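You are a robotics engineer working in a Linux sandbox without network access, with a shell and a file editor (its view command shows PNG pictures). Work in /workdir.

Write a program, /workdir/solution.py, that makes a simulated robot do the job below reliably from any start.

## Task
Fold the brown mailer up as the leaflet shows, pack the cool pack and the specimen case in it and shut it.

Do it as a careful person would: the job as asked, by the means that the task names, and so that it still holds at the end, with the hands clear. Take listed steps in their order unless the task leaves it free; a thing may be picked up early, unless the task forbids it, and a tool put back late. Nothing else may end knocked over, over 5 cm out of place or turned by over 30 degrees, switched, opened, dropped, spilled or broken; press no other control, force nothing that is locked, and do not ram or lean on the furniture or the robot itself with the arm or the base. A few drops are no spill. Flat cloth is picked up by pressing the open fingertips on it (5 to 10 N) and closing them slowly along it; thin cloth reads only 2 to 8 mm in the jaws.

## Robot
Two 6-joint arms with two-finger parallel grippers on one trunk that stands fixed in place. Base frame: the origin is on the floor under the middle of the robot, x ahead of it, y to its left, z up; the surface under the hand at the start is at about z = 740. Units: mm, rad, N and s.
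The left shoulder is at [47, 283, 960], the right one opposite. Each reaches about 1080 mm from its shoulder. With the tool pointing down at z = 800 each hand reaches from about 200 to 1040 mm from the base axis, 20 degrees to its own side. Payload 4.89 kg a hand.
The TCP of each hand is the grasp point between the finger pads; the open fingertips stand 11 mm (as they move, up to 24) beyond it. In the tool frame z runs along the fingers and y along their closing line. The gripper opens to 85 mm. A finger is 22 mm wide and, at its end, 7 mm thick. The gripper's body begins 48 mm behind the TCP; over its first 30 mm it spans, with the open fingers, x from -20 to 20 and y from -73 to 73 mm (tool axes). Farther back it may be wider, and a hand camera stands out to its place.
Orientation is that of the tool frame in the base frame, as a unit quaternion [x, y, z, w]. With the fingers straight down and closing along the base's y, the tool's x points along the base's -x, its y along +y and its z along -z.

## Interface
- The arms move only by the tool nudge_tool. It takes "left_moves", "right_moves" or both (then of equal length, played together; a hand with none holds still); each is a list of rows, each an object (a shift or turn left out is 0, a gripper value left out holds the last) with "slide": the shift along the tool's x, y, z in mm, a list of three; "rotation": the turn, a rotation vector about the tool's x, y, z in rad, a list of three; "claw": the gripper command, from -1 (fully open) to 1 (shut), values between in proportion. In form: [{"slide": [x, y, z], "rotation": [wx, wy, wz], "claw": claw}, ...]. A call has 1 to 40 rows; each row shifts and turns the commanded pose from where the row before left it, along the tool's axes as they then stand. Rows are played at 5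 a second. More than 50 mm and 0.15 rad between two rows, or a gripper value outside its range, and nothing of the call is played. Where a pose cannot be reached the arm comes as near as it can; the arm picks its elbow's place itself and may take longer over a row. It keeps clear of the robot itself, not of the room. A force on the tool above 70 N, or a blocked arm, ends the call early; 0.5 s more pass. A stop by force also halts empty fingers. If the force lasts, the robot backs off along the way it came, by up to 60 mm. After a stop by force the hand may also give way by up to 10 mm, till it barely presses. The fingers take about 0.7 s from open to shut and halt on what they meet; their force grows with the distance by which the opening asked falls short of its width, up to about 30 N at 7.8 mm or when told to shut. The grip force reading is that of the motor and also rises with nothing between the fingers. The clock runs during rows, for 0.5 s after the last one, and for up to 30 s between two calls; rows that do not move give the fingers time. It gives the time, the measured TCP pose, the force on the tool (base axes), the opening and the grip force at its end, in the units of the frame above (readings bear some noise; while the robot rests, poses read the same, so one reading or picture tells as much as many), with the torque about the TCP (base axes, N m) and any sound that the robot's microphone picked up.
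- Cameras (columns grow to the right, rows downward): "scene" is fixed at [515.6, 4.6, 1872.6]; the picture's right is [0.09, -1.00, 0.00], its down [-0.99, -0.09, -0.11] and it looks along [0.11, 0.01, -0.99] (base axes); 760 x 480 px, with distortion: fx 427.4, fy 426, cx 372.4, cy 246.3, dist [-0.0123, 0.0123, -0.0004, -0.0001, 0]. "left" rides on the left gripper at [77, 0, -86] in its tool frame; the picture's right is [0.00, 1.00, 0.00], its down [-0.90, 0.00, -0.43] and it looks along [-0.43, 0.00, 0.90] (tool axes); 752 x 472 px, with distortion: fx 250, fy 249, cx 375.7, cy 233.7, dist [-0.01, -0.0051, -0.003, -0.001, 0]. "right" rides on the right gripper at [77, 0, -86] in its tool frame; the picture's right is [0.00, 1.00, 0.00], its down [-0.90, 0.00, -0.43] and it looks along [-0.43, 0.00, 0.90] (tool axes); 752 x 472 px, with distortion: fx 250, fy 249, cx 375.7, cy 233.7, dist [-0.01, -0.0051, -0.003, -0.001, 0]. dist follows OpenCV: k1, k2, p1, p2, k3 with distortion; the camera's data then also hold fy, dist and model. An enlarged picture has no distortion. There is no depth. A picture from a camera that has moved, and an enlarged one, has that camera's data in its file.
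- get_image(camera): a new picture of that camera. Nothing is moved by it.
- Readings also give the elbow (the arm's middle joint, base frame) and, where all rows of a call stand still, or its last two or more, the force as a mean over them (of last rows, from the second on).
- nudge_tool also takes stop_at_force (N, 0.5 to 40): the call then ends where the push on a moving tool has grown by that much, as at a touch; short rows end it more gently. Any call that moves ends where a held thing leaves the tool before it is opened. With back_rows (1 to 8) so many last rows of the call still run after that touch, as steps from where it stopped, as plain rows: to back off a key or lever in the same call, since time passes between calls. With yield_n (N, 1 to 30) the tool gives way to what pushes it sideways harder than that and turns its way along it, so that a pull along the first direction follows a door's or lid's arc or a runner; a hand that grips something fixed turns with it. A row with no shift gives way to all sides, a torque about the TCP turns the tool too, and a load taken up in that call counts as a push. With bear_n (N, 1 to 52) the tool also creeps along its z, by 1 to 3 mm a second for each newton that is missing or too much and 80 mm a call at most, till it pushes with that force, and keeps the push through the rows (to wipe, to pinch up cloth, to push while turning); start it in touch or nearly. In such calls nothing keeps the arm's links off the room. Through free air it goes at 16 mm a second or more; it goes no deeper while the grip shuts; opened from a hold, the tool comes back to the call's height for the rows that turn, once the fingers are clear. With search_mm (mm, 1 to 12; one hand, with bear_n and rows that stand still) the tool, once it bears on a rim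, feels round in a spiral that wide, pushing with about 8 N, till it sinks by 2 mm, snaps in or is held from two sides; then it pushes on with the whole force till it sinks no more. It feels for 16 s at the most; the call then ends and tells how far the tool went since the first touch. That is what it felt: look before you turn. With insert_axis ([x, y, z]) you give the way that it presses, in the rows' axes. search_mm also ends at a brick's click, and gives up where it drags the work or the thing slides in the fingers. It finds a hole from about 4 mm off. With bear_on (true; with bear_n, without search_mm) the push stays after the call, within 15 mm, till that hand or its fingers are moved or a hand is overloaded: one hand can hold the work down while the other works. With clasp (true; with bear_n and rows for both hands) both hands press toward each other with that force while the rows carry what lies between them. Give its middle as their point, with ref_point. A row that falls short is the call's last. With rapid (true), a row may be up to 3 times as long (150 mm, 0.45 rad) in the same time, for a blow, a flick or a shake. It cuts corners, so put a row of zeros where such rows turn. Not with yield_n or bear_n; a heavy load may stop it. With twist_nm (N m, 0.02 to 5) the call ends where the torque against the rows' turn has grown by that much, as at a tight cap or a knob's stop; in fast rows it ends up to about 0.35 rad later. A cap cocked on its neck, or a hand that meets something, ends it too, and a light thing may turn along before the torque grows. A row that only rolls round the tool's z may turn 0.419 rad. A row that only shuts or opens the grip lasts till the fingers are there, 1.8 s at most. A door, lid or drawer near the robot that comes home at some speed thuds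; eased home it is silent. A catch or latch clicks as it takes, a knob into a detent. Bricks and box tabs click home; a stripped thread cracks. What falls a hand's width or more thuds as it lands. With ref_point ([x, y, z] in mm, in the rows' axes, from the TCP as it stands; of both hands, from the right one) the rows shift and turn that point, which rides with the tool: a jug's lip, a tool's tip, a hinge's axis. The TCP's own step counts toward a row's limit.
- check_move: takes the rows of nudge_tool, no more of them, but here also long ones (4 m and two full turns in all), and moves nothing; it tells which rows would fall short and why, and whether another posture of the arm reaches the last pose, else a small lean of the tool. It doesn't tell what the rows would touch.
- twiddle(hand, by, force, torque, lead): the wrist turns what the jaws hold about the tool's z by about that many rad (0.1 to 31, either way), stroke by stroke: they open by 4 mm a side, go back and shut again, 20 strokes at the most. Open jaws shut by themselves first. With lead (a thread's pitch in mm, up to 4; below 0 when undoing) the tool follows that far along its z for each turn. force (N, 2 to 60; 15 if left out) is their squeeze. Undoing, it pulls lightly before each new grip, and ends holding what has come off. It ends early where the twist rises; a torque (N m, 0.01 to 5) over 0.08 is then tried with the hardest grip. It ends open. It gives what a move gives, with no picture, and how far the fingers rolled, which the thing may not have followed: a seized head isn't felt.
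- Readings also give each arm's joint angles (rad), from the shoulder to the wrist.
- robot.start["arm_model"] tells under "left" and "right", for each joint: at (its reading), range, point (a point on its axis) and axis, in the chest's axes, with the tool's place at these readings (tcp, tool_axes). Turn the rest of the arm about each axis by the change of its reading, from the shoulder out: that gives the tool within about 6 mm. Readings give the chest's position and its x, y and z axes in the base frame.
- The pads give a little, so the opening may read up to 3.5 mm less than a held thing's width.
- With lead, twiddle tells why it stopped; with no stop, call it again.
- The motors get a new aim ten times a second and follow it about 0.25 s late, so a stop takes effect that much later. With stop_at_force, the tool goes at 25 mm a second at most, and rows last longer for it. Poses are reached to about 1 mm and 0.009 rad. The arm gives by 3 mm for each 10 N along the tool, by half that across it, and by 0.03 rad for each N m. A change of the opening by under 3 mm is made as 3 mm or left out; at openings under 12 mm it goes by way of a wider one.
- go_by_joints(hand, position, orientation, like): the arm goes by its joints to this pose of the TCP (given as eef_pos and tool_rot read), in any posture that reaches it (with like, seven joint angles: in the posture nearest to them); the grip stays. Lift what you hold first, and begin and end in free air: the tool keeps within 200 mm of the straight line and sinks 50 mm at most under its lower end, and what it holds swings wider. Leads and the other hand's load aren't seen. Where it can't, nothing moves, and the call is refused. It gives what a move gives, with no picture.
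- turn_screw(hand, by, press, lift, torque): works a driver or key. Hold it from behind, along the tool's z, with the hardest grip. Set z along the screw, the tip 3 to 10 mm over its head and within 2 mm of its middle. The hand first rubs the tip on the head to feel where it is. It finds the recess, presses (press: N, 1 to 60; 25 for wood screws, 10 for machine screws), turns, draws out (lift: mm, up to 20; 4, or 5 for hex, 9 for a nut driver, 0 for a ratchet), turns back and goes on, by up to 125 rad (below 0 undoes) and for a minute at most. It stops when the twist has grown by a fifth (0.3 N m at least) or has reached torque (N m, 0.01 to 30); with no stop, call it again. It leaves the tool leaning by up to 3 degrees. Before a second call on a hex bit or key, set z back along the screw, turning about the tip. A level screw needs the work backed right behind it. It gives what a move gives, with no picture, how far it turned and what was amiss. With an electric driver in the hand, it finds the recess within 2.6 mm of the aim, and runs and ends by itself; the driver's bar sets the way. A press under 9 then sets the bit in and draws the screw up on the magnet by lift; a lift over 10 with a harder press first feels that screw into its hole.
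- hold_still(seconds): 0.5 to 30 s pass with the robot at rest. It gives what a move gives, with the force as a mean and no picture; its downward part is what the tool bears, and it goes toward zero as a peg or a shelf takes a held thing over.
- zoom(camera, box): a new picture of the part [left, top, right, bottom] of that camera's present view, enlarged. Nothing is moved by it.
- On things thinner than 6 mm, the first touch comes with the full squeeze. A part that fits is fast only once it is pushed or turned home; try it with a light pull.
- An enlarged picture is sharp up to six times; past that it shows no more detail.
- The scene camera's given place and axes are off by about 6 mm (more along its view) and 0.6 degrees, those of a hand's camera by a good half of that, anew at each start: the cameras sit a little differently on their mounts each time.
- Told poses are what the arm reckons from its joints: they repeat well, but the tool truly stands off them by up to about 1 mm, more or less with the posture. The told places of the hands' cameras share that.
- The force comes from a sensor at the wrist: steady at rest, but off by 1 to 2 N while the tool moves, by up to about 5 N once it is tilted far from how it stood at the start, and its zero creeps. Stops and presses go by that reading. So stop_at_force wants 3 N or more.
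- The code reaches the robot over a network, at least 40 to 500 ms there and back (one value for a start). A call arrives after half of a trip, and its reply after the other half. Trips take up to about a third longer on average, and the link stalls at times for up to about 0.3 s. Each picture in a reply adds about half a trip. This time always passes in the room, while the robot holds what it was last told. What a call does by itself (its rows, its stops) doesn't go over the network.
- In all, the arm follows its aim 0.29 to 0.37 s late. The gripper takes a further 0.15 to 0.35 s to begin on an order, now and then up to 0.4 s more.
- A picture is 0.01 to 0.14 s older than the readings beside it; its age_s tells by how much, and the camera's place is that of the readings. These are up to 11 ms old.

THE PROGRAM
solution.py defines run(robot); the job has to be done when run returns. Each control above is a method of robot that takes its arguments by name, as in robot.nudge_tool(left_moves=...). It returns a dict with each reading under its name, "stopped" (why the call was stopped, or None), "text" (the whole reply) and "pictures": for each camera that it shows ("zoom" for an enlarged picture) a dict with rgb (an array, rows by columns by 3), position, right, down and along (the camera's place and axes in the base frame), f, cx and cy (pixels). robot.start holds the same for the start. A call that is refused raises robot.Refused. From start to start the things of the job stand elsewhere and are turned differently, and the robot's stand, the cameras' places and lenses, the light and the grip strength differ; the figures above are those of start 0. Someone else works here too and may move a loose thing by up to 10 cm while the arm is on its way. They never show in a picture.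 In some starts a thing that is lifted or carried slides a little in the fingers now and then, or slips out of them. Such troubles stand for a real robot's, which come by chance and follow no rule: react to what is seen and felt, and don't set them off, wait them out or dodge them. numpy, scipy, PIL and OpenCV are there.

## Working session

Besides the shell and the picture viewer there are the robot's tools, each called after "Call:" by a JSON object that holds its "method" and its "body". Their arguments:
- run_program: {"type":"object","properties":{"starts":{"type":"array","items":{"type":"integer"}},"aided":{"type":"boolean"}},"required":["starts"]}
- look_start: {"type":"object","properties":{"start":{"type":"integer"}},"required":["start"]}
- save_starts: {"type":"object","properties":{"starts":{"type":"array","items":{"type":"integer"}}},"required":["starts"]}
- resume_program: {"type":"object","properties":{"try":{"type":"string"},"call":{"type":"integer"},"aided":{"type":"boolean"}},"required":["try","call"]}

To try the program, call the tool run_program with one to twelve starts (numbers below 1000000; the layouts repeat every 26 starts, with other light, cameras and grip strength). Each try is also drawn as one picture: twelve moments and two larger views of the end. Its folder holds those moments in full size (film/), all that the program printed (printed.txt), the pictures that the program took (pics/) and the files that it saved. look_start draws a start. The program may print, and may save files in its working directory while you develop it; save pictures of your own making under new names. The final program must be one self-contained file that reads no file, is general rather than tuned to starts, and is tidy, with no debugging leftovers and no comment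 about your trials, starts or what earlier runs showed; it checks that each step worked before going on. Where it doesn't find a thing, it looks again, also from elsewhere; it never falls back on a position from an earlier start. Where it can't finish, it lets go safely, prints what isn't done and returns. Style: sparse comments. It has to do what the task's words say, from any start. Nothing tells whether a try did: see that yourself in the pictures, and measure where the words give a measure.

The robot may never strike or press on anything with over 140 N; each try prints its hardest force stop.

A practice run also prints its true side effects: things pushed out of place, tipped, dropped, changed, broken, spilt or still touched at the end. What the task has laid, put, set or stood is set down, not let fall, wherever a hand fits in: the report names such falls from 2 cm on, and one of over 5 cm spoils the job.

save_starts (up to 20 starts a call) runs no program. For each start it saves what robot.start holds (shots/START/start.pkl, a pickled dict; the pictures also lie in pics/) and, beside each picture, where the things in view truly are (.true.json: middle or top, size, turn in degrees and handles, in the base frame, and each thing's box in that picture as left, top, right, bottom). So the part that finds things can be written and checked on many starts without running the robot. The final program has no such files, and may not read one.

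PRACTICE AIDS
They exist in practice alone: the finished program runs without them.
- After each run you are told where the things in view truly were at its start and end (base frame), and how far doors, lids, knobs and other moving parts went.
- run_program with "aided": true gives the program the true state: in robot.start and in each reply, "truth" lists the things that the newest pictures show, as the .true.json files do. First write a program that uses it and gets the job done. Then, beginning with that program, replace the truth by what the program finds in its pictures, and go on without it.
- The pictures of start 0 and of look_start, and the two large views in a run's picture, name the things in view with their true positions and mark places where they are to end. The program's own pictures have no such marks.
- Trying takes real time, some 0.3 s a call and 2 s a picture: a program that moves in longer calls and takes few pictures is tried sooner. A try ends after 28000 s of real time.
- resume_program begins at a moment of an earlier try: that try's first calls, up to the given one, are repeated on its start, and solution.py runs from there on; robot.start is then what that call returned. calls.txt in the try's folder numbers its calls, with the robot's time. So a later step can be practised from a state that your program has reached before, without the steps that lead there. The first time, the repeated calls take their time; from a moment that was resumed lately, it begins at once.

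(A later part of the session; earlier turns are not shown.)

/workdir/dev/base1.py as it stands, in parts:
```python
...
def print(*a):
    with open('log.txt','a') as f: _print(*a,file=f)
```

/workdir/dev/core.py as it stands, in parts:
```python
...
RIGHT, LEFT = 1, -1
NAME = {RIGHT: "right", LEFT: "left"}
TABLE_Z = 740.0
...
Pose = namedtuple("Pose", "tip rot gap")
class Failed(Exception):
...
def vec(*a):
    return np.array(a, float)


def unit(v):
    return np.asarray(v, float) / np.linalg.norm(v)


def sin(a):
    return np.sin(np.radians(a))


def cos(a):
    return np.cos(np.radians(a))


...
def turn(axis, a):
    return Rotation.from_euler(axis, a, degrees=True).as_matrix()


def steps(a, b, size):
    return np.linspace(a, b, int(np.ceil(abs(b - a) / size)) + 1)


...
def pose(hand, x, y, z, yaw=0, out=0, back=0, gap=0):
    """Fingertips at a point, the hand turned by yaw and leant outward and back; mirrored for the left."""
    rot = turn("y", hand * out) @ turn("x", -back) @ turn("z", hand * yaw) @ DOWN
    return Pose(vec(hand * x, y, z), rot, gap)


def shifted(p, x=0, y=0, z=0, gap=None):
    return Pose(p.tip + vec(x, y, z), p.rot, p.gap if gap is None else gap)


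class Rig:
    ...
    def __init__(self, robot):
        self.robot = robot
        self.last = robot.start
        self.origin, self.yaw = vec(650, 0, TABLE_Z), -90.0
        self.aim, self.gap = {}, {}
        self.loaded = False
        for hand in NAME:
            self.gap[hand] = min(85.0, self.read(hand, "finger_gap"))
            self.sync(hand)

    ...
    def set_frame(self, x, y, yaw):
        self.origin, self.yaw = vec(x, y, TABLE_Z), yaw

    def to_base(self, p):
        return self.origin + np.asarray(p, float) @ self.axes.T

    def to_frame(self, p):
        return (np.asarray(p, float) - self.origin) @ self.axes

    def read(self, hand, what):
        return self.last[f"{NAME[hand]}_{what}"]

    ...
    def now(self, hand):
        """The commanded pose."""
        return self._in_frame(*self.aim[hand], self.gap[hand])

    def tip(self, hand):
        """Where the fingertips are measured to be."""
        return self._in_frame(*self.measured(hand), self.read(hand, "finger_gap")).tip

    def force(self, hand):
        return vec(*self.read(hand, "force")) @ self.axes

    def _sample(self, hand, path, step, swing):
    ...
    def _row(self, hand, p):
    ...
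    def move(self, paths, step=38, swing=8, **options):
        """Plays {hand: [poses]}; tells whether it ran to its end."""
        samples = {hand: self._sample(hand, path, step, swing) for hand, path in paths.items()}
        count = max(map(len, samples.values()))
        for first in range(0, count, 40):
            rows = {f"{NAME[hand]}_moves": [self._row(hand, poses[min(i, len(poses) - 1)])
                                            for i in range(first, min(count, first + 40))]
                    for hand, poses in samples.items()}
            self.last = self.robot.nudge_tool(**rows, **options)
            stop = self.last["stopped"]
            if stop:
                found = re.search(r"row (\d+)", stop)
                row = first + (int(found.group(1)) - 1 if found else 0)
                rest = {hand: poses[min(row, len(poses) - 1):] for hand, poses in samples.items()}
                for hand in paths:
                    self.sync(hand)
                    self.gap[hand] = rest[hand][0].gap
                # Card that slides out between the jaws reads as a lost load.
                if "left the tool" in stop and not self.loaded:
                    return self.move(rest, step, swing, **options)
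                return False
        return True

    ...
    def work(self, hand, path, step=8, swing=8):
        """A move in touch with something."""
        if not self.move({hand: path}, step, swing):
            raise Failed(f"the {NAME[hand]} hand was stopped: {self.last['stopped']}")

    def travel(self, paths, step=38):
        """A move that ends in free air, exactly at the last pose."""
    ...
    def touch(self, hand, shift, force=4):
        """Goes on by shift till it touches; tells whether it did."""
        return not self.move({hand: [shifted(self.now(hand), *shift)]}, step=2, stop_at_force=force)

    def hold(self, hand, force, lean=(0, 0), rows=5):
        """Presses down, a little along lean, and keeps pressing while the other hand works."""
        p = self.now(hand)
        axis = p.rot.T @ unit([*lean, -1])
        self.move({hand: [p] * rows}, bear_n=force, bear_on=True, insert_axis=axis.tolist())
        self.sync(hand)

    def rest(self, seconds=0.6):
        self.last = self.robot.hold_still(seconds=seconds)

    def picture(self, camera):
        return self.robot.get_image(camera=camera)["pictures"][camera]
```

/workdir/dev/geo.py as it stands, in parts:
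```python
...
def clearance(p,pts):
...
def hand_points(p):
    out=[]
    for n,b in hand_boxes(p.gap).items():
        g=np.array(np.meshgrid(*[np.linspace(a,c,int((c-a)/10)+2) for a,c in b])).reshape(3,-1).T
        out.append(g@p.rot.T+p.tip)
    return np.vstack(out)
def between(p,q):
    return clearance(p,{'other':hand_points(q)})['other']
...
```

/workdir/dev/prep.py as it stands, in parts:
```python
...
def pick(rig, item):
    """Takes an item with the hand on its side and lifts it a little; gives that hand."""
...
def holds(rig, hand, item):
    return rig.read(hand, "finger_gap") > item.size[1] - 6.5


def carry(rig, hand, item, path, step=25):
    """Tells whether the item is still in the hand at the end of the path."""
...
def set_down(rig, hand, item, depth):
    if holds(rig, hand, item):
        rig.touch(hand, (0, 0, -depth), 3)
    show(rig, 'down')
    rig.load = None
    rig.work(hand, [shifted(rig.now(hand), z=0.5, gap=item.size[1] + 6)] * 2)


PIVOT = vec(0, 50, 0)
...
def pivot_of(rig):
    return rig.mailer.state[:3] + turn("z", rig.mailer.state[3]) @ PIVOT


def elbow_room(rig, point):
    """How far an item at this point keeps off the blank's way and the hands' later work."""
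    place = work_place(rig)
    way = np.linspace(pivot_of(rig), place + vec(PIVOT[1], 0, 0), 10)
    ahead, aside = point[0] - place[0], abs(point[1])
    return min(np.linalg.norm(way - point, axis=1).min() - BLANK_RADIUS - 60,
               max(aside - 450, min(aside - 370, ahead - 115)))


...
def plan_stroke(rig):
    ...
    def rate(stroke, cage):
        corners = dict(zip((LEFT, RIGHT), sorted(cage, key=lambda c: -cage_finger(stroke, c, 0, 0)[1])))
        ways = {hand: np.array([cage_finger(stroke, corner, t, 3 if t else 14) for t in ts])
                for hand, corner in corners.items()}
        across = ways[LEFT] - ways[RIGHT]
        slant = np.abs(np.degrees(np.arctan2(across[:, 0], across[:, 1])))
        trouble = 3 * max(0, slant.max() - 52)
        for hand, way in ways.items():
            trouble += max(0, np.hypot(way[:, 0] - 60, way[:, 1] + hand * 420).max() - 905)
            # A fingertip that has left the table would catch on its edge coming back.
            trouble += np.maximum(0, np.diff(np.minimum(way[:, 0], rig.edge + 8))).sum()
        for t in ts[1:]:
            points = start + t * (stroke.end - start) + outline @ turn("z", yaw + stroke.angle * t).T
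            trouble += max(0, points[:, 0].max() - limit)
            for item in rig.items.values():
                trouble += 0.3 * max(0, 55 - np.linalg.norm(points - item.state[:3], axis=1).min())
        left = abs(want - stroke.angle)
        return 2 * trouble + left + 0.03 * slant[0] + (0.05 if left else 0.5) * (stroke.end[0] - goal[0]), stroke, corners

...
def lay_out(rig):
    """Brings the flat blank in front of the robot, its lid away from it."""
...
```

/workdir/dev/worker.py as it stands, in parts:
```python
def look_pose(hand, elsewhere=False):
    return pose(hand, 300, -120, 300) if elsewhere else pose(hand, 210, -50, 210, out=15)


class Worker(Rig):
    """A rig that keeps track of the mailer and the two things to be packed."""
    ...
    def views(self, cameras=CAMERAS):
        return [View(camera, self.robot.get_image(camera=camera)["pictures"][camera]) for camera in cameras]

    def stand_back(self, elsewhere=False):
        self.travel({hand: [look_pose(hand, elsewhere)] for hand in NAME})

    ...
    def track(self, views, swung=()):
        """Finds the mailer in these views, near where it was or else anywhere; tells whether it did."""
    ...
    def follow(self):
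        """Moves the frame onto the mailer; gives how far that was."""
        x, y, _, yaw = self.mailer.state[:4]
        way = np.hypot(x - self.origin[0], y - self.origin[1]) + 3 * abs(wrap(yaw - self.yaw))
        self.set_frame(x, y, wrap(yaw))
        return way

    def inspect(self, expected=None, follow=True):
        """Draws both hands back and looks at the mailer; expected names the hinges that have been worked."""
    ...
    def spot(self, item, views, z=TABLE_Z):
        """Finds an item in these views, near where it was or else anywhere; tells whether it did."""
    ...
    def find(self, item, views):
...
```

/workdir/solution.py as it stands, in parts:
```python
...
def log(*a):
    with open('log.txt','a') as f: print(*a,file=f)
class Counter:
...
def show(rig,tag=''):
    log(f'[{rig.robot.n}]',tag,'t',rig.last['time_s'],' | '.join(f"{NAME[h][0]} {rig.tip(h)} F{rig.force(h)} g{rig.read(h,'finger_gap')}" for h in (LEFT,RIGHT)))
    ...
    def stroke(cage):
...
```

```bash
cd /workdir/dev; python3 - <<'E'
s=open('prep.py').read()
s=s.replace('''    way = np.linspace(pivot_of(rig), place + vec(PIVOT[1], 0, 0), 10)
''','''    way = np.linspace(pivot_of(rig), place + vec(PIVOT[1], 0, 0), 11)[5:]
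''')
s=s.replace('''        for t in ts[1:]:
            points = start + t * (stroke.end - start) + outline @ turn("z", yaw + stroke.angle * t).T
            trouble += max(0, points[:, 0].max() - limit)
''','''        for t, *fingers in zip(ts, *ways.values()):
            points = start + t * (stroke.end - start) + outline @ turn("z", yaw + stroke.angle * t).T
            points = np.vstack([points, *fingers])
            trouble += max(0, points[:, 0].max() - limit)
''')
s=s.replace("return 2 * trouble + left","return 8 * trouble + left")
open('prep.py','w').write(s)
s=open('core.py').read()
s=s.replace("self.loaded = False","self.load = None").replace('''if "left the tool" in stop and not self.loaded:''','''if "left the tool" in stop and self.load is None:''')
s=s[:s.index('\n    def picture(')]
open('core.py','w').write(s)
E
python3 pt.py
cat > stages.py <<'E'


STIFFNESS = 2.7


def hold_down(rig, hand, p, force=40, lean=(0, 0)):
    """Leaves a hand pressing on the card at p. That drags the mailer a little, so it is looked at again."""
    p = shifted(p, z=np.abs(p.rot[2, :2]) @ [11, 6.5])
    for _ in range(3):
        rig.travel({hand: [shifted(p, z=100), shifted(p, z=3)], -hand: [look_pose(-hand)]})
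        rig.hold(hand, force, lean)
        log('drift', rig.tip(hand) - p.tip)
        if rig.track(rig.views(("scene", NAME[-hand]))) and rig.follow() < 25:
            return
        rise(rig, hand)
        rig.inspect()
    raise Failed("the mailer does not stay under the hand")


def rise(rig, *hands):
    rig.travel({hand: [shifted(rig.now(hand), z=110)] for hand in hands})


def feel(rig, hand, direction, force, zero, limit):
    """Advances in small steps until the hand pushes with this force; gives the push reached."""
    while True:
        push = (zero - rig.force(hand)) @ direction
        step = min(6, limit, (force - push) / STIFFNESS)
        if push > 0.75 * force or step < 0.2:
            return push
        limit -= step
        rig.work(hand, [shifted(rig.now(hand), *(direction * step))], step=2)


def lift_edge(rig, hand, at, length, peak, dwell=0):
    """Folds a flat panel up by its free edge. at(d, z) is the finger's pose d outside the hinge."""
    inward, clear = unit(at(0, 0).tip - at(1, 0).tip), length + 23
    rig.travel({hand: [at(length + 20, 110), at(length + 20, 10)]})
    zero = rig.force(hand)
    for room in (5, 10, 3):
        rig.work(hand, [at(length + 11 + room, 6), at(length + 11 + room, -0.8)], step=4)
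        feel(rig, hand, vec(0, 0, -1), 4, zero, 2.5)
        rig.work(hand, [shifted(rig.now(hand), *((room + 5) * inward))], step=2.5)
        push = feel(rig, hand, inward, 24, zero, 12)
        edge = shifted(rig.now(hand), *(-inward * push / STIFFNESS))
        show(rig, 'preload')
        arc = [shifted(edge, *((length - (length - 8) * cos(a)) * inward + vec(0, 0, (length - 3) * sin(a))))
               for a in steps(4, 48, 4)]
        rig.work(hand, arc[:5], step=6)
        raised = (zero - rig.force(hand)) @ inward > 4
        show(rig, 'lifted')
        rig.work(hand, arc[5:] + [at(clear, length * 0.75), at(clear, 8)], step=12)
        if raised:
            break
    push_over(rig, hand, at, length, peak, dwell)
    rise(rig, *NAME)


def push_over(rig, hand, at, length, peak, dwell):
    """Pushes a raised panel on to the peak angle and lets it spring back slowly."""
    def on(a):
        if a < 90:
            return at(length * cos(a) + 1.5 * sin(a) + 11, max(6, length * sin(a) - 10.5))
        return at((length - 12) * cos(a) + 1.5 * sin(a) + 11, 1.5 + (length - 12) * sin(a) - 1.5 * cos(a))

    rig.work(hand, [on(a) for a in steps(20, peak, 8)], step=10)
    if dwell:
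        rig.rest(dwell)
    rig.work(hand, [on(a) for a in steps(peak - 10, 0.5 * peak - 12, 10)], step=12)


def bend_wing(rig):
    """Bends the right wing up, as a handle for the lid."""
    hold_down(rig, LEFT, pose(LEFT, 10, 195, 3, out=35, back=-10), lean=(0.35, 0))
    lift_edge(rig, RIGHT, lambda d, z: pose(RIGHT, 87 + d, 198, z, yaw=90), 52, 70)


def bend_inner_wall(rig, hand):
    hold_down(rig, -hand, pose(-hand, -108, 0, 3, out=42, yaw=90), lean=(0.35 * hand, 0))
    lift_edge(rig, hand, lambda d, z: pose(hand, 162.5 + d, 0, z, yaw=90), 62, INNER_PEAK)


def fold_front_wall(rig):
    hold_down(rig, LEFT, pose(LEFT, 20, 15, 3, out=35), lean=(0, -0.35))
    lift_edge(rig, RIGHT, lambda d, z: pose(RIGHT, 30, -61.5 - d, z), 60.5, 136, 7)


def behind_lid(angle, radius, x):
    """The right finger's pose when it bears on the outside of the lid."""
    base = pose(RIGHT, 0, 0, 0, yaw=90, out=50)
    outside = vec(0, sin(angle), -cos(angle))
    clear = 1.5 + 11 * abs(outside @ base.rot[:, 0]) + 6.5 * abs(outside @ base.rot[:, 1])
    return shifted(base, *(vec(x, 61.5 + radius * cos(angle), 1.5 + radius * sin(angle)) + clear * outside))


def by_outer_finger(hand, x, y, z, out, gap):
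    """Jaws closing across the box, the outer finger's inner tip at a point."""
    return pose(hand, x - gap / 2 * cos(out), y, z + gap / 2 * sin(out), out=out, gap=gap)


def turned(p, axis, point, angle):
    rot = turn(axis, angle)
    return Pose(point + rot @ (p.tip - point), rot @ p.rot, p.gap)


def lift_lid(rig):
    """Raises the back wall and the lid by the bent wing."""
    hinge = vec(0, 61.5, 1.5)
    hold_down(rig, LEFT, pose(LEFT, 0, -15, 3, out=40, back=-20), 35)
    rig.travel({RIGHT: [by_outer_finger(RIGHT, 185, 196, 110, 48, 60), by_outer_finger(RIGHT, 165, 196, 8, 48, 60)]})
    fork = shifted(by_outer_finger(RIGHT, 100, 196, 11, 48, 3), gap=0)
    rig.work(RIGHT, [by_outer_finger(RIGHT, 102, 196, 8, 48, 60)], step=12)
    rig.work(RIGHT, [shifted(fork, gap=20), fork, fork, fork, fork], step=4)
    show(rig, 'under')
    rig.work(RIGHT, [turned(fork, "x", hinge, a) for a in steps(3, 58, 4)], step=10)
    rig.work(RIGHT, [turned(fork, "x", hinge, a) for a in steps(52, 22, 6)], step=18)
    rig.work(RIGHT, [turned(shifted(fork, gap=24), "x", hinge, 22)] * 3)
    rig.travel({RIGHT: [turned(shifted(fork, 60 * sin(48), 0, 60 * cos(48), gap=24), "x", hinge, 22),
                        behind_lid(20, 135, 190), behind_lid(9, 135, 175)]})
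    rig.work(RIGHT, [behind_lid(9, 135, 80)], step=15)
    rig.work(RIGHT, [behind_lid(a, np.interp(a, [40, 110], [135, 115]), 80) for a in steps(12, 112, 6)], step=15)
    rig.work(RIGHT, [behind_lid(a, 115, 80) for a in steps(105, 45, 8)], step=18)
    rig.travel({RIGHT: [behind_lid(45, 115, 210)], LEFT: [shifted(rig.now(LEFT), z=80)]})


def crease_back_wall(rig):
    """Bends the back wall far past upright, so that it springs back to nearly upright."""
    def at(a):
        return behind_lid(a, np.interp(a, [100, 136], [115, 75]), 75)

    start = rig.mailer["back wall"] - 12
    hold_down(rig, LEFT, pose(LEFT, 140, -15, 3, out=42), 35)
    rig.travel({RIGHT: [shifted(at(start), x=140, z=30), shifted(at(start), x=120), at(start)]})
    rig.work(RIGHT, [at(a) for a in steps(start, 138, 6)], step=14)
    rig.rest(7)
    show(rig, '138')
    rig.work(RIGHT, [at(a) for a in steps(130, 66, 6)], step=14)
    rig.travel({RIGHT: [shifted(rig.now(RIGHT), x=90, y=10), shifted(rig.now(RIGHT), x=130, y=-60, z=40)],
                LEFT: [shifted(rig.now(LEFT), x=-30, z=90)]})


def fold_ear(rig, hand, end):
    """Sweeps an ear round; end is -1 for the front wall's and 1 for the back wall's."""
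    def at(a, off=0, lift=0):
        lean = 35 * (end > 0)
        base = pose(hand, 0, 0, 0, out=lean * cos(0.6 * max(a, 0)), back=-lean * sin(0.6 * max(a, 0)))
        along, outside = vec(hand * cos(a), -end * sin(a), 0), vec(hand * sin(a), end * cos(a), 0)
        clear = 1.5 + 11 * abs(outside[1]) + 6.5 * abs(outside[0]) + off
        return shifted(base, *(vec(hand * 95, end * 68, 26 + lift) + 40 * along + clear * outside))

    if end > 0:
        rig.travel({hand: [shifted(at(0, 18, 75), hand * 70), shifted(at(0, 18), hand * 60), at(0, 18)]})
    else:
        rig.travel({hand: [at(0, 18, 75), at(0, 18)]})
    rig.work(hand, [at(a) for a in steps(0, 152, 10)], step=12)
    rig.rest(4)
    show(rig, 'ear')
    rig.work(hand, [at(a) for a in steps(142, 75, 12)], step=12)
    rig.travel({hand: [at(75, 6), at(75, 10, 75)]})


def fold_ears(rig, hand):
    hold_down(rig, -hand, pose(-hand, 133, -10, 3, yaw=90, out=15), 30)
    for end, wall in ((1, "back"), (-1, "front")):
        if rig.mailer[f"{NAME[hand]} {wall} ear"] < 70:
            fold_ear(rig, hand, end)
    rise(rig, -hand)


def raise_side(rig, hand):
    """Takes the inner wall by its faces and stands the outer wall up with it."""
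    y = -10

    def grip(a, gap=0, off=0):
        slope = a + np.interp(a, [0, 85], [42, 22])
        return pose(hand, 98 + 68 * cos(a) + (16 + off) * cos(slope), y, 1.5 + 68 * sin(a) + (16 + off) * sin(slope),
                    out=90 - slope, gap=gap)

    hold_down(rig, -hand, pose(-hand, 6, 8, 3, out=22), 35)
    rig.travel({hand: [by_outer_finger(hand, 260, y, 110, 48, 60), by_outer_finger(hand, 245, y, 8, 48, 60)]})
    rig.work(hand, [by_outer_finger(hand, 181, y, 8, 48, 60)], step=12)
    rig.work(hand, [grip(0, 20)] + [grip(0)] * 4, step=4)
    show(rig, 'pinched')
    rig.work(hand, [grip(a) for a in steps(4, 85, 5)], step=10)
    rig.work(hand, [grip(a) for a in steps(80, 45, 6)], step=12)
    rig.work(hand, [grip(45, 30)] * 3)
    rig.travel({hand: [grip(45, 30, 65)], -hand: [shifted(rig.now(-hand), z=130)]})


def square_walls(rig, hand):
    """Draws one side's two ears down and together, which pulls the front and back walls upright."""
    def at(gap, z):
        return pose(hand, 97, 0, z, yaw=-90, gap=gap)

    rig.travel({hand: [pose(hand, 60, -20, 150, yaw=-45, gap=30), at(68, 130), at(68, 68)]})
    rig.work(hand, [at(66, 62), at(54, 57.5), at(42, 54), at(30, 51)])
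    show(rig, 'ears')


def astride(hand, out, gap, z, x=100):
    """Jaws over a side wall, leant so far forward that the palm's edge can reach the wall's top."""
    return turned(by_outer_finger(hand, x, 18, z, out, gap), "x", vec(0, 18, z), 40)


def seat_tabs(rig, hand):
    """Squeezes a rolled wall and presses its top with the palm; tells whether the tabs clicked."""
    shut = shifted(astride(hand, 0, 9, 22, 99.5), gap=0)
    rig.work(hand, [shut] * 2)
    zero, clicks = rig.force(hand)[2], 0
    for depth in range(10, 45, 4):
        done = rig.move({hand: [shifted(shut, z=-depth)]}, step=2)
        clicks += rig.last["text"].count("click")
        show(rig, f'palm {depth}')
        if clicks or not done or rig.force(hand)[2] - zero > 55:
            break
    rig.rest(1)
    clicks += rig.last["text"].count("click")
    rig.work(hand, [shifted(shut, z=-2)], step=6)
    return clicks > 0


def roll_side(rig, hand):
    """Rolls the inner wall over the ears and seats its tabs in the floor."""
    first = rig.mailer[f"{NAME[-hand]} inner wall"] < 75
    hold_down(rig, -hand, pose(-hand, 6, 0, 3, out=25 if first else 15), 30)
    rig.travel({hand: [astride(hand, 50, 62, 100, 245), astride(hand, 50, 62, 51, 235)]})
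    rig.work(hand, [astride(hand, 50, 62, 51)], step=10)
    show(rig, 'in')
    rig.work(hand, [astride(hand, 25, 56, 50), astride(hand, 12, 48, 46)], step=4, swing=5)
    show(rig, 'over')
    if first:
        rig.travel({-hand: [shifted(rig.now(-hand), hand * -10, z=110)]})
        square_walls(rig, -hand)
    rig.work(hand, [astride(hand, 0, 34, 33), astride(hand, 0, 22, 27), astride(hand, 0, 12, 22)], step=3, swing=5)
    show(rig, 'down')
    if not seat_tabs(rig, hand):
        raise Failed("tabs")
    loose = astride(hand, 0, 30, 20, 110)
    rig.work(hand, [loose])
    rig.travel({hand: [shifted(loose, y=-65 * sin(40), z=65 * cos(40)), pose(hand, 200, -40, 160, gap=30)],
                -hand: [shifted(rig.now(-hand), z=110)]})


def is_packed(rig, item):
    corners = rig.to_frame(item.corners(item.state))
    return np.abs(corners[:, 0]).max() < 90 and np.abs(corners[:, 1]).max() < 62


def pack(rig, side):
    """Lays an item on the box's floor, as far to its side as the hand fits in."""
    item = rig.items[side]
    rig.find(item, rig.inspect())
    for _ in range(4):
        hand = pick(rig, item)
        over = pose(RIGHT, side * 22, 3, 80)
        if not is_packed(rig, item) and carry(rig, hand, item, [pose(hand, 180, -28, 16)]):
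            carry(rig, hand, item, [pose(hand, 170, -28, 80), shifted(over, y=-31), over])
        elif holds(rig, hand, item):
            carry(rig, hand, item, [over])
        if holds(rig, hand, item):
            item.state[:] = *rig.to_base(shifted(over, z=-4).tip), rig.yaw + 90
            meant = item.state.copy()
            rig.spot(item, rig.views([NAME[hand]]), meant[2])
            slid = np.clip((item.state[:3] - meant[:3]) @ rig.axes, -20, 20)
            log('slid', slid, item.state[3] - meant[3])
            carry(rig, hand, item, [shifted(over, y=-slid[1]), shifted(over, y=-slid[1], z=-58)])
        set_down(rig, hand, item, 24)
        rig.travel({hand: [shifted(rig.now(hand), z=110)]})
        if not rig.spot(item, rig.views(("scene", NAME[hand])), TABLE_Z + 3):
            rig.find(item, rig.inspect())
        log('packed', rig.to_frame(item.state[:3]), item.state[3] - rig.yaw)
        if is_packed(rig, item):
            return hand
    raise Failed(f"the {item.name} does not lie in the box")


def pack_cool_pack(rig):
    hand, item = pack(rig, LEFT), rig.items[LEFT]
    x, y, _ = rig.to_frame(item.state[:3])
    beside = item.size[1] / 2 + 6.5
    rig.travel({hand: [pose(RIGHT, x + beside + 7, y, 50)]})
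    rig.travel({hand: [pose(RIGHT, x + beside + 7, y, 7)]})
    rig.work(hand, [pose(RIGHT, -45 + beside, y, 7), pose(RIGHT, -39 + beside, y, 9)], step=5)
    rise(rig, hand)


LID_HINGE = vec(0, 62, 63)


def brace(rig, hand):
    """Holds the box down by the outer edge of a side wall, clear of the lid and its wings."""
    hold_down(rig, hand, pose(hand, 104, -15, 58.6, yaw=90, out=20), 35)


def wing_fork(hand, angle, gap, s=16):
    return turned(pose(hand, 87 + s, 63, 118, yaw=90, out=55, gap=gap), "z", vec(hand * 87, 63, 0), -hand * angle)


def wing_wrap(hand, x, gap, behind=7):
    return pose(hand, x, 63 + behind - gap / 2, 125, yaw=90, out=55, gap=gap)


def fold_wing(rig, hand):
    """Turns a wing forward between the open jaws, then squeezes it against the lid."""
    brace(rig, -hand)
    start = rig.mailer[f"{NAME[hand]} wing"]
    rig.travel({hand: [shifted(wing_fork(hand, start, 44, 75), z=40), wing_fork(hand, start, 44, 75)]})
    rig.work(hand, [wing_fork(hand, start, 44), wing_fork(hand, start, 12)], step=15)
    rig.work(hand, [wing_fork(hand, a, 12) for a in steps(start, 105, 7)])
    rig.work(hand, [wing_fork(hand, a, 12) for a in steps(98, 48, 7)] + [wing_fork(hand, 48, 30)])
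    rig.travel({hand: [wing_fork(hand, 48, 30, 75), wing_wrap(hand, 160, 30)]})
    rig.work(hand, [wing_wrap(hand, 58, 30)])
    rig.work(hand, [wing_wrap(hand, 56, 15, 1.5)], step=3)
    rig.rest(5)
    show(rig, 'squeezed')
    rig.work(hand, [wing_wrap(hand, 58, 30), wing_wrap(hand, 105, 30)])
    rig.travel({hand: [wing_wrap(hand, 160, 30), pose(hand, 200, -15, 160, yaw=90, out=20)]})
    rise(rig, -hand)


def flap_fork(angle, gap, s=14):
    return turned(pose(LEFT, -20, 64, 182 + s, yaw=90, gap=gap), "x", vec(0, 64, 182), angle)


def bend_flap(rig):
    brace(rig, RIGHT)
    rig.travel({LEFT: [pose(LEFT, 130, -15, 280, yaw=90), flap_fork(0, 50, 80)]})
    rig.work(LEFT, [flap_fork(0, 50), flap_fork(0, 6)], step=15)
    rig.work(LEFT, [flap_fork(a, 6) for a in steps(0, 88, 6)])
    rig.rest(4)
    show(rig, '88')
    rig.work(LEFT, [flap_fork(a, 6) for a in steps(82, 48, 7)] + [flap_fork(48, 30)])
    rig.travel({LEFT: [flap_fork(48, 30, 80), pose(LEFT, 100, -20, 260, yaw=60)], RIGHT: [shifted(rig.now(RIGHT), z=110)]})


def on_lid(lid, along, flap=0, beyond=0):
    """A point on the outside of the lid or, beyond its end, of the tuck flap."""
    a = lid + flap
    return (LID_HINGE + along * vec(0, -sin(lid), cos(lid)) + beyond * vec(0, -sin(a), cos(a))
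            + 1.5 * vec(0, cos(a), sin(a)))


def between_tips(front, rear):
    d, middle = rear - front, (front + rear) / 2
    return pose(LEFT, -20, *middle[1:], yaw=90, back=-np.degrees(np.arctan2(d[2], d[1])), gap=np.linalg.norm(d))


def tuck_pose(lid):
    """One fingertip keeps the flap bent well under while the other bears on the lid."""
    return between_tips(on_lid(lid, 119, 124, 40), on_lid(lid, np.interp(lid, [0, 60], [98, 62])))


def shut_lid(rig):
    brace(rig, RIGHT)
    rig.travel({LEFT: [pose(LEFT, 100, -20, 260, yaw=60), shifted(tuck_pose(0), z=85)]})
    rig.work(LEFT, [shifted(tuck_pose(0), z=40)] + [tuck_pose(lid) for lid in steps(0, 66, 4)])
    show(rig, 'tucked')
    rig.work(LEFT, [between_tips(vec(0, y, 73), on_lid(lid, 62)) for lid, y in ((71, -48), (76, -58), (82, -64))], step=5)
    rig.work(LEFT, [pose(LEFT, -20, -30, 82, yaw=90, gap=40), pose(LEFT, -20, -42, 80, yaw=90)], step=6)
    rig.touch(LEFT, (0, 0, -20), 8)
    show(rig, 'closed')
    rise(rig, *NAME)
E
grep -n "bend_inner_wall(" ../runs/029_start0/solution.py ../runs/03[0]_start0/solution.py; grep -h "scene" ../runs/030_start0/log.txt | tail -8 | cut -c1-250;  grep -h "drift" ../runs/03[0-6]_start0/log.txt
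```

```text
0 e530 f1040 stay(33) [ 597. -372.]->[ 630. -470.](20) | 6/6 x686 tr1  0.0
1 e578 f1100 [678. 265.]->[798. 390.](20) stay(72) | -8/-8 x705 tr1  0.0
2 e530 f986 [779. 266.]->[770. 390.](19) [ 857. -325.]->[ 810. -390.](20) | 7/7 x686 tr1  0.0
3 e528 f1058 [624. 386.]->[628. 470.](20) [ 721. -169.]->[ 768. -390.](17) | 32/32 x686 tr0  0.1
4 e528 f1010 [803. 251.]->[808. 390.](20) [ 757. -357.]->[ 768. -390.](17) | 20/20 x686 tr0  0.0
5 e528 f1004 [739. 275.]->[768. 390.](17) stay(52) | 0/77 x686 tr36 | 77/77 x686 tr1  0.1
6 e572 f1091 [770. 295.]->[792. 390.](20) stay(91) | 39/118 x705 tr0 | 79/79 x705 tr1  0.1
7 e478 f968 [745. 175.]->[778. 390.](20) stay(46) | 70/155 x686 tr1 | 85/85 x686 tr1  0.1
8 e578 f1055 stay(19) [ 823. -297.]->[ 818. -390.](20) | -23/-106 x705 tr1 | -83/-83 x705 tr1  0.1
9 e524 f1025 [763. 299.]->[784. 390.](20) [ 865. -287.]->[ 824. -390.](20) | 55/133 x686 tr0 | 78/78 x686 tr1  0.1
10 e478 f992 stay(2) [ 634. -235.]->[ 778. -390.](20) | -36/-36 x686 tr0  0.1
11 e526 f1013 stay(12) [ 616. -274.]->[ 766. -390.](15) | -69/-177 x686 tr1 | -23/-108 x686 tr1 | -85/-85 x686 tr1  0.1
12 e478 f1025 stay(35) [ 813. -314.]->[ 818. -390.](20) | 88/168 x686 tr1 | 80/80 x686 tr1  0.1
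13 e528 f974 [735. 380.]->[768. 390.](17) [ 664. -262.]->[ 768. -390.](17) | 36/51 x686 tr4 | 15/15 x686 tr0  0.0
14 e526 f1004 stay(78) [ 777. -227.]->[ 786. -390.](20) | 39/117 x686 tr3 | 78/78 x686 tr1  0.1
15 e576 f1082 [725. 203.]->[796. 390.](20) [ 712. -389.]->[ 716. -470.](20) | -76/-76 x705 tr1  0.1
16 e530 f1055 [616. 333.]->[630. 470.](20) stay(34) | -27/-27 x686 tr0  0.1
17 e478 f1001 stay(45) [ 691. -221.]->[ 778. -390.](20) | 23/23 x686 tr0  0.0
18 e576 f1115 [700. 385.]->[696. 470.](20) stay(7) | 28/28 x705 tr0  0.1
19 e528 f1070 [725. 294.]->[768. 390.](17) [ 740. -354.]->[ 768. -390.](17) | 66/66 x686 tr0  0.1
../runs/029_start0/solution.py:352:def bend_inner_wall(rig, hand, peak):
../runs/029_start0/solution.py:521:        bend_inner_wall(rig,h,92)
../runs/030_start0/solution.py:354:def bend_inner_wall(rig, hand, peak):
[150]     scene (array([-0.,  1.,  2.]), -93.0, 0) lfe=88.1 rlw=43.1 rfe=86.3 rbe=83.0 lbe=83.1 liw=38.3 riw=39.1 lwt=1.2 rwt=1.1
[192]     scene (array([1.5, 9.1, 1. ]), -88.0, 0) rfe=89.5 riw=115.3 rwt=32.7 lfe=83.6 low=29.9 row=89.5 lbe=84.2 liw=31.9 fw=85.3 rlw=71.3
drift [-0.1 -1.8 -1.7]
drift [ 0.   0.3 -0.2]
drift [-0.1 -0.4 -0.8]
drift [-1.  -0.2 -2.6]
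drift [ 0.2 -0.9 -2. ]
drift [-0.   0.5 -2.1]
drift [-0.2  0.5 -2.2]
drift [0.5 0.6 6.2]
drift [ 0.   0.4 -1.4]
drift [-0.7 -1.  -1.6]
```

```bash
cd /workdir/dev; cat ../runs/030_start0/log.txt | grep -E "^\[(1[5-7][0-9])\]" | cut -c1-220; cat ../runs/035_start0/log.txt | cut -c1-230 | grep -v "^   #" | head -50
```

```text
[150]     scene (array([-0.,  1.,  2.]), -93.0, 0) lfe=88.1 rlw=43.1 rfe=86.3 rbe=83.0 lbe=83.1 liw=38.3 riw=39.1 lwt=1.2 rwt=1.1
[151] pose [628.3   6.7 -92.6]
[156] pinched t 289.8 l [-177.8  -10.8   13.6] F[-0.3  4.4  0.1] g2.7 | r [4.9 7.9 2.8] F[ 3.4 -9.  35.2] g0.0
[157] 85 t 294.0 l [-99.6 -10.6  85.3] F[-1.3  1.7 -2.7] g2.7 | r [4.9 8.  2.8] F[ 2.6 -8.7 34.8] g0.0
[158]     left (array([-0.3, -0.3,  1. ]), -93.0, 0) liw=23.3 bw=69.9 low=84.4 lfe=88.1 fw=72.2 lbe=87.3 rbe=83.0 rfe=86.3
[163]     left (array([-0.3, -0.3,  1. ]), -93.0, 0) liw=31.9 rlw=43.1 low=39.1 lfe=88.1 bw=69.9 lbe=83.1 fw=72.2 rbe=83.0
[167] pinched t 311.5 l [-5.8  7.2  3.5] F[-2.3 -8.3 35.6] g0.0 | r [177.5  -9.3  12. ] F[-1.  -0.8 -1. ] g2.7
[168] 85 t 315.7 l [-5.7  7.3  3.5] F[-1.4 -8.  35.6] g0.0 | r [99.9 -9.5 84.1] F[ 2.4  1.2 -1.6] g3.0
[169]     right (array([-0.4,  0.7,  1. ]), -93.0, 0) riw=22.6 bw=69.8 row=85.1 rfe=87.8 fw=72.2 rbe=87.6 lbe=83.1 lfe=88.1 rlw=43.1 low=39.1
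[174]     right (array([-0.4,  0.7,  1. ]), -93.0, 0) riw=32.8 rlw=43.1 row=39.7 rfe=86.3 bw=69.8 rbe=83.0 fw=72.2 lbe=83.1
[175] pose [629.   7. -93.]
[177] ears t 331.6 l [-96.5  -3.2  36.5] F[0.2 2.6 8.5] g64.2 | r [166.   -8.7 128. ] F[ 0.2  0.2 -0.7] g30.0
[178]     left (array([0., 0., 2.]), -93.0, 0) lfe=87.8 lbe=83.1 low=30.1 liw=31.9 riw=32.8 rlw=43.1 fw=92.2 bw=89.2 lid=-1.9
[209]     scene (array([0., 0., 1.]), -92.0, 0) liw=31.9 lid=-1.4 rlw=39.2 lbe=83.6 lfe=87.8 rwt=89.0 low=37.7 rfe=89.5 row=89.5
[210] pose [629.    7.  -92.3]
drift [0.5 0.6 6.2]
[215] in t 378.1 l [-81.    2.8  70. ] F[-3.6  1.4  1. ] g63.5 | r [ 6.4  0.4 12. ] F[-3.6  0.8 29.5] g0.0
[216]     left (array([0., 0., 2.]), -92.0, 0) lwt=8.4 liw=64.3 low=90.4 lfe=90.0 bw=88.3 fw=87.6 riw=85.2 row=89.6 rwt=95.0 rfe=89.5 lid=-1.4
[217] over t 381.0 l [-77.3  14.5  50.5] F[-0.7  0.4  0.8] g48.3 | r [ 6.4  0.4 12. ] F[-3.6  0.7 29.7] g0.0
[218]     left (array([0., 0., 1.]), -92.0, 0) liw=108.0 lwt=10.9 low=89.1 lfe=89.5 bw=88.3 fw=87.6 riw=85.2 row=89.6 rwt=95.0 rfe=89.5 lid=-1.4
[219] down t 384.3 l [-92.3  18.4  25.6] F[3.8 1.7 6.9] g13.3 | r [ 6.4  0.4 12. ] F[-3.7  0.6 29.4] g0.0
[220]     left (array([0., 0., 1.]), -92.0, 0) liw=125.4 low=90.5 lwt=48.4 lfe=90.0 bw=88.4 fw=87.7 riw=85.2 row=89.6 rwt=95.0 rfe=89.5 lid=-1.4
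[222] palm 10 t 387.6 l [-94.3  17.9  22.2] F[ 1.3 -3.6 21.5] g9.1 | r [ 6.4  0.3 12.1] F[-4.2  1.4 29. ] g0.0
[223] palm 14 t 388.7 l [-94.4  18.   22. ] F[ 0.5 -4.5 29.5] g9.1 | r [ 6.3  0.3 12.1] F[-4.   1.8 28.7] g0.0
[224] palm 18 t 389.7 l [-94.2  18.2  21.7] F[-0.5 -5.6 35.9] g9.1 | r [ 6.3  0.2 12.1] F[-3.7  2.6 29.8] g0.0
[225] palm 22 t 390.7 l [-94.2  18.2  20.8] F[-0.9 -6.  42.7] g9.1 | r [ 6.4  0.  12. ] F[-3.8  3.  29.8] g0.0
[226] palm 26 t 391.8 l [-94.5  18.2  18.8] F[-0.6 -2.9 46.7] g9.5 | r [ 6.3  0.  12. ] F[-4.1  3.  29.8] g0.0
[227] palm 30 t 392.8 l [-94.5  18.3  17.8] F[-1.  -3.1 53.3] g9.5 | r [ 6.2 -0.3 12.4] F[-3.8  3.2 29.5] g0.0
[233]     scene (array([2. , 0.1, 2. ]), -92.0, 0) lid=-1.4 rlw=39.2 rwt=95.0 bw=88.9 fw=89.0 riw=85.2 lwt=87.1 row=89.6 rfe=89.5 liw=92.3
[234] pose [629.   5. -92.]
{'name': 'cool pack', 'centre': [784.0, 419.0, 749.0], 'size': [100.0, 52.0, 18.0], 'yaw': -119.0, 'tilt': 0, 'foot_top_z': [740.0, 758.0]}
[238] gripped t 406.5 l [-419.4  140.     6.5] F[ 0.6  0.2 -1.4] g52.1 | r [329.6 -39.6 259.6] F[-0.2  0.4 -0.6] g0.0
29.3
[239] above t 410.6 l [-21.5   4.1  16.8] F[ 0.7 -0.6 -1. ] g52.1 | r [329.9 -40.1 260. ] F[ 0.3 -0.3 -0.4] g0.0
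True
[240] down t 412.5 l [-22.    4.    6.3] F[-0.   0.3 -0.3] g52.1 | r [329.7 -39.9 259.8] F[ 0.4 -0.2  0. ] g0.0
FAILED a pose is out of reach
[245]  t 418.2 l [14.7  5.4 15.4] F[ 1.2 -2.7 50.7] g0.0 | r [329.9 -41.1 260.7] F[-0.3 -0.   0.1] g0.0
real 206.12928462028503
```

```bash
cd /workdir/dev; sed -i 's/62, INNER_PEAK)/62, 92)/; s/first = rig.mailer\[f"{NAME\[-hand\]} inner wall"\] < 75/first = not is_rolled(rig, -hand)/' stages.py
python3 - <<'E'
s=open('stages.py').read()
s=s.replace('''def roll_side(rig, hand):''','''def is_rolled(rig, hand):
    return rig.mailer[f"{NAME[hand]} wall top"] + rig.mailer[f"{NAME[hand]} inner wall"] > 165


def roll_side(rig, hand):''')
open('stages.py','w').write(s)
E
cat > main.py <<'E'


def fold(rig, action, *arguments, **limits):
    raise NotImplementedError


def until(rig, action, goals, tries=3):
    """Repeats an action until the hinges are seen to stand far enough; goals gives (usual, least) angles."""
    for _ in range(tries):
        action()
        rig.inspect({part: usual for part, (usual, _) in goals.items()})
        short = [part for part, (_, least) in goals.items() if rig.mailer[part] < least]
        if not short:
            return
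    raise Failed(f"the {short[0]} stands at only {rig.mailer[short[0]]:.0f} degrees")


def steps_of(rig):
    """The job as a list of (what it does, action, goals)."""
    job = [("lay the blank out", lambda: lay_out(rig), None),
           ("bend a wing", lambda: bend_wing(rig), {"right wing": (40, 25)}),
           ("lift the lid", lambda: lift_lid(rig), {"back wall": (60, 40), "right wing": (40, 0)}),
           ("fold the back wall", lambda: crease_back_wall(rig), {"back wall": (80, 70)})]

    def both(what, action, goals):
        for hand, side in NAME.items():
            job.append((what.format(side), lambda hand=hand: action(rig, hand),
                        {part.format(side): angles for part, angles in goals.items()}))

    both("crease the {} inner wall", bend_inner_wall, {"{} inner wall": (39, 25)})
    job.append(("fold the front wall", lambda: fold_front_wall(rig), {"front wall": (79, 68)}))
    both("fold the {} ears in", fold_ears, {"back wall": (73, 0), "front wall": (73, 0), "{} back ear": (84, 70), "{} front ear": (86, 70)})
    both("raise the {} wall", raise_side, {"{} outer wall": (39, 22), "{} inner wall": (32, 0)})
    both("roll the {} wall in", roll_side, {"back wall": (89, 0), "front wall": (89, 0), "{} outer wall": (90, 80), "{} wall top": (90, 0), "{} inner wall": (90, 0)})
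    job += [("pack the cool pack", lambda: pack_cool_pack(rig), None),
            ("pack the specimen case", lambda: pack(rig, RIGHT), {})]
    both("fold the {} wing", fold_wing, {"{} wing": (94, 84)})
    job += [("bend the tuck flap", lambda: bend_flap(rig), {"flap": (44, 25)}),
            ("shut the lid", lambda: shut_lid(rig), {"lid": (91, 84), "flap": (88, 0)})]
    return job
E
cat > fake.py <<'E'
import sys
sys.argv+=['']
exec(open('/workdir/dev/geo.py').read()); geo_panels=panels
def log(*a): pass
def show(*a): pass
for f in('vision','worker','prep','stages','main'): exec(open(f'/workdir/dev/{f}.py').read())
KEY={'front wall':'fw','back wall':'bw','lid':'lid','flap':'flap'}
for s in('right','left'):
    for k,v in(('outer wall','ow'),('wall top','wt'),('inner wall','iw'),('front ear','fe'),('back ear','be'),('wing','lw')): KEY[f'{s} {k}']=s[0]+v
class Rob:
    start={f'{s}_{k}':v for s,y in(('left',250),('right',-250)) for k,v in(('finger_gap',0),('eef_pos',[600,y,1000]),('tool_rot',[0,1,0,0]),('force',[0,0,0]))}
    start['text']='click'; start['stopped']=None
low=[]
class Fake(Worker):
    kind='move'; tag=''; n=0
    def move(self,paths,step=38,swing=8,**o):
        S={h:self._sample(h,p,min(step,15),swing) for h,p in paths.items()}
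        real=max(len(self._sample(h,p,step,swing)) for h,p in paths.items()); self.n+=real*0.2+0.8
        S={h:self._sample(h,p,step,swing) for h,p in paths.items()}
        pts=points(geo_panels(**{KEY[k]:self.mailer[k] for k in self.mailer.slot}),5)
        worst={}
        for i in range(max(map(len,S.values()))):
            for h,p in S.items(): self._row(h,p[min(i,len(p)-1)])
            for h in S:
                p=self.now(h); q=hand_points(p); low.append(q[q[:,2]<24])
                if self.kind=='travel':
                    for k,(d,n) in clearance(p,pts).items():
                        if d<5 and k!='table' and d<worst.get((h,k),(99,))[0]: worst[h,k]=(round(d),n,i,np.round(p.tip))
            d,n=between(self.now(LEFT),self.now(RIGHT))
            if d<15 and d<worst.get('hands',(99,))[0]: worst['hands']=(round(d),n,i,np.round(self.now(LEFT).tip),np.round(self.now(RIGHT).tip))
        if worst:
            import inspect
            fr=[f for f in inspect.stack() if f.function not in('move','travel','work','<dictcomp>')][0]
            print('  ',self.kind,fr.function,fr.lineno,worst)
        return True
    def travel(self,paths,step=38):
        self.kind='travel'; self.move(paths,step); self.kind='move'
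    def measured(self,h): return self.aim[h] if h in self.aim else Worker.measured(self,h)
    def rest(self,s=0.6): self.n+=s
    def views(self,c=CAMERAS): self.pics=getattr(self,'pics',0)+len(c); return []
    def track(self,v,s=()): return True
    def spot(self,*a): return True
    def force(self,h): self.k=getattr(self,'k',0)+1; return vec(0,0,0)
    def read(self,h,w): return self.gap.get(h,0)+9 if w=='finger_gap' and h in self.gap else Worker.read(self,h,w)
rig=Fake(Rob()); rig.set_frame(636,0,-90); rig.mailer.state[:4]=636,0,740,-90
rig.items[LEFT].state[:4]=780,400,740,0; rig.items[RIGHT].state[:4]=780,-400,740,0
rig.stand_back()
for what,action,goals in steps_of(rig)[1:]:
    print(what,round(rig.n)); 
    if 'pack' in what: keep=len(low)
    action()
    if 'pack' in what: del low[keep:]
    if goals is not None: rig.inspect({p:u for p,(u,_) in goals.items()})
print(rig.n,rig.pics)
P=np.vstack(low)
for y in range(-150,260,25):
    m=(P[:,1]>=y)&(P[:,1]<y+25)
    if m.any(): print(y,P[m,0].min().round(),P[m,0].max().round())
E
python3 fake.py 2>&1 | sed 's/array//g; s/np.float64//g' | cut -c1-330
```

```text
bend a wing 1
   travel hold_down 10 {(-1, 'lid'): (3, 'pad+', 11, ([-10., 195.,  11.]))}
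lift the lid 61
fold the back wall 98
   travel hold_down 10 {(-1, 'low'): (3, 'pad+', 6, ([-140.,  -15.,   10.]))}
   travel crease_back_wall 133 {(1, 'rlw'): (-5, 'link+2', 16, ([ 75., 147.,  79.]))}
   travel crease_back_wall 138 {(1, 'rlw'): (0, 'flare+1', 0, ([105., 122., 102.]))}
crease the right inner wall 126
   travel hold_down 10 {(-1, 'row'): (3, 'pad+', 14, ([108.,  -0.,  13.]))}
crease the left inner wall 187
   travel hold_down 10 {(1, 'low'): (3, 'pad-', 14, ([-108.,    0.,   13.]))}
fold the front wall 249
   move push_over 66 {'hands': (10, 'body', 16, ([-20.,  15.,  10.]), ([ 30., -39.,  36.]))}
   move push_over 69 {'hands': (11, 'body', 0, ([-20.,  15.,  10.]), ([ 30., -45.,  42.]))}
fold the right ears in 315
   travel hold_down 10 {(-1, 'low'): (3, 'pad+', 14, ([-133.,  -10.,    9.]))}
   travel fold_ear 159 {(1, 'rlw'): (5, 'pad+', 2, ([125.,  35., 101.]))}
fold the left ears in 354
   travel hold_down 10 {(1, 'row'): (3, 'pad+', 14, ([133., -10.,   9.]))}
   travel fold_ear 152 {(-1, 'llw'): (-8, 'knuckle-', 8, ([-135.,   99.,   26.]))}
raise the right wall 393
   travel hold_down 10 {(-1, 'lbe'): (5, 'knuckle+', 9, ([-6.,  8.,  8.]))}
raise the left wall 417
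   travel hold_down 10 {(1, 'rbe'): (5, 'knuckle-', 9, ([6., 8., 8.]))}
roll the right wall in 441
   travel hold_down 10 {(-1, 'lfe'): (0, 'knuckle+', 9, ([-6.,  0.,  9.])), (-1, 'lbe'): (2, 'knuckle+', 9, ([-6.,  0.,  9.]))}
   move roll_side 233 {'hands': (14, 'knuckle-', 7, ([-6.,  0.,  9.]), ([77., 15., 50.]))}
   travel square_walls 195 {(-1, 'lfe'): (4, 'pad+', 14, ([-97.,   0.,  68.])), (-1, 'lbe'): (4, 'pad-', 14, ([-97.,   0.,  68.]))}
roll the left wall in 476
   travel hold_down 10 {(1, 'rlw'): (3, 'wrist', 9, ([ 6., -0.,  8.]))}
   move roll_side 233 {'hands': (-1, 'link-0', 7, ([-77.,  15.,  50.]), ([ 6., -0.,  8.]))}
   move roll_side 238 {'hands': (-5, 'link-2', 6, ([-83.,  18.,  33.]), ([ 6., -0.,  8.]))}
   move seat_tabs 208 {'hands': (2, 'knuckle-', 1, ([-95.,  18.,  22.]), ([ 6., -0.,  8.]))}
   move seat_tabs 211 {'hands': (3, 'knuckle-', 0, ([-95.,  18.,  20.]), ([ 6., -0.,  8.]))}
   move seat_tabs 218 {'hands': (3, 'knuckle-', 1, ([-95.,  18.,  20.]), ([ 6., -0.,  8.]))}
   move roll_side 243 {'hands': (3, 'knuckle-', 1, ([-95.,  18.,  20.]), ([ 6., -0.,  8.]))}
pack the cool pack 504
pack the specimen case 535
fold the right wing 563
   travel hold_down 10 {(-1, 'low'): (3, 'pad+', 14, ([-104.,  -15.,   65.]))}
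   travel fold_wing 321 {(1, 'rlw'): (1, 'pad+', 0, ([132.,  55., 125.]))}
fold the left wing 601
   travel hold_down 10 {(1, 'row'): (3, 'pad+', 14, ([104., -15.,  65.]))}
   travel fold_wing 321 {(-1, 'llw'): (5, 'pad+', 0, ([-132.,   55.,  125.]))}
bend the tuck flap 640
   travel hold_down 10 {(1, 'row'): (3, 'pad+', 14, ([104., -15.,  65.]))}
shut the lid 669
   travel hold_down 10 {(1, 'row'): (3, 'pad+', 14, ([104., -15.,  65.]))}
   travel rise 21 {(-1, 'flap'): (5, 'knuckle+', 1, ([ 20., -42., 133.]))}
694.7999999999998 99
-150 19.0 41.0
-125 19.0 41.0
-100 23.0 37.0
-50 -309.0 309.0
-25 -309.0 309.0
0 -309.0 309.0
25 -140.0 140.0
50 -144.0 144.0
75 -201.0 201.0
100 -201.0 201.0
150 199.0 338.0
175 -33.0 338.0
200 -27.0 338.0
```

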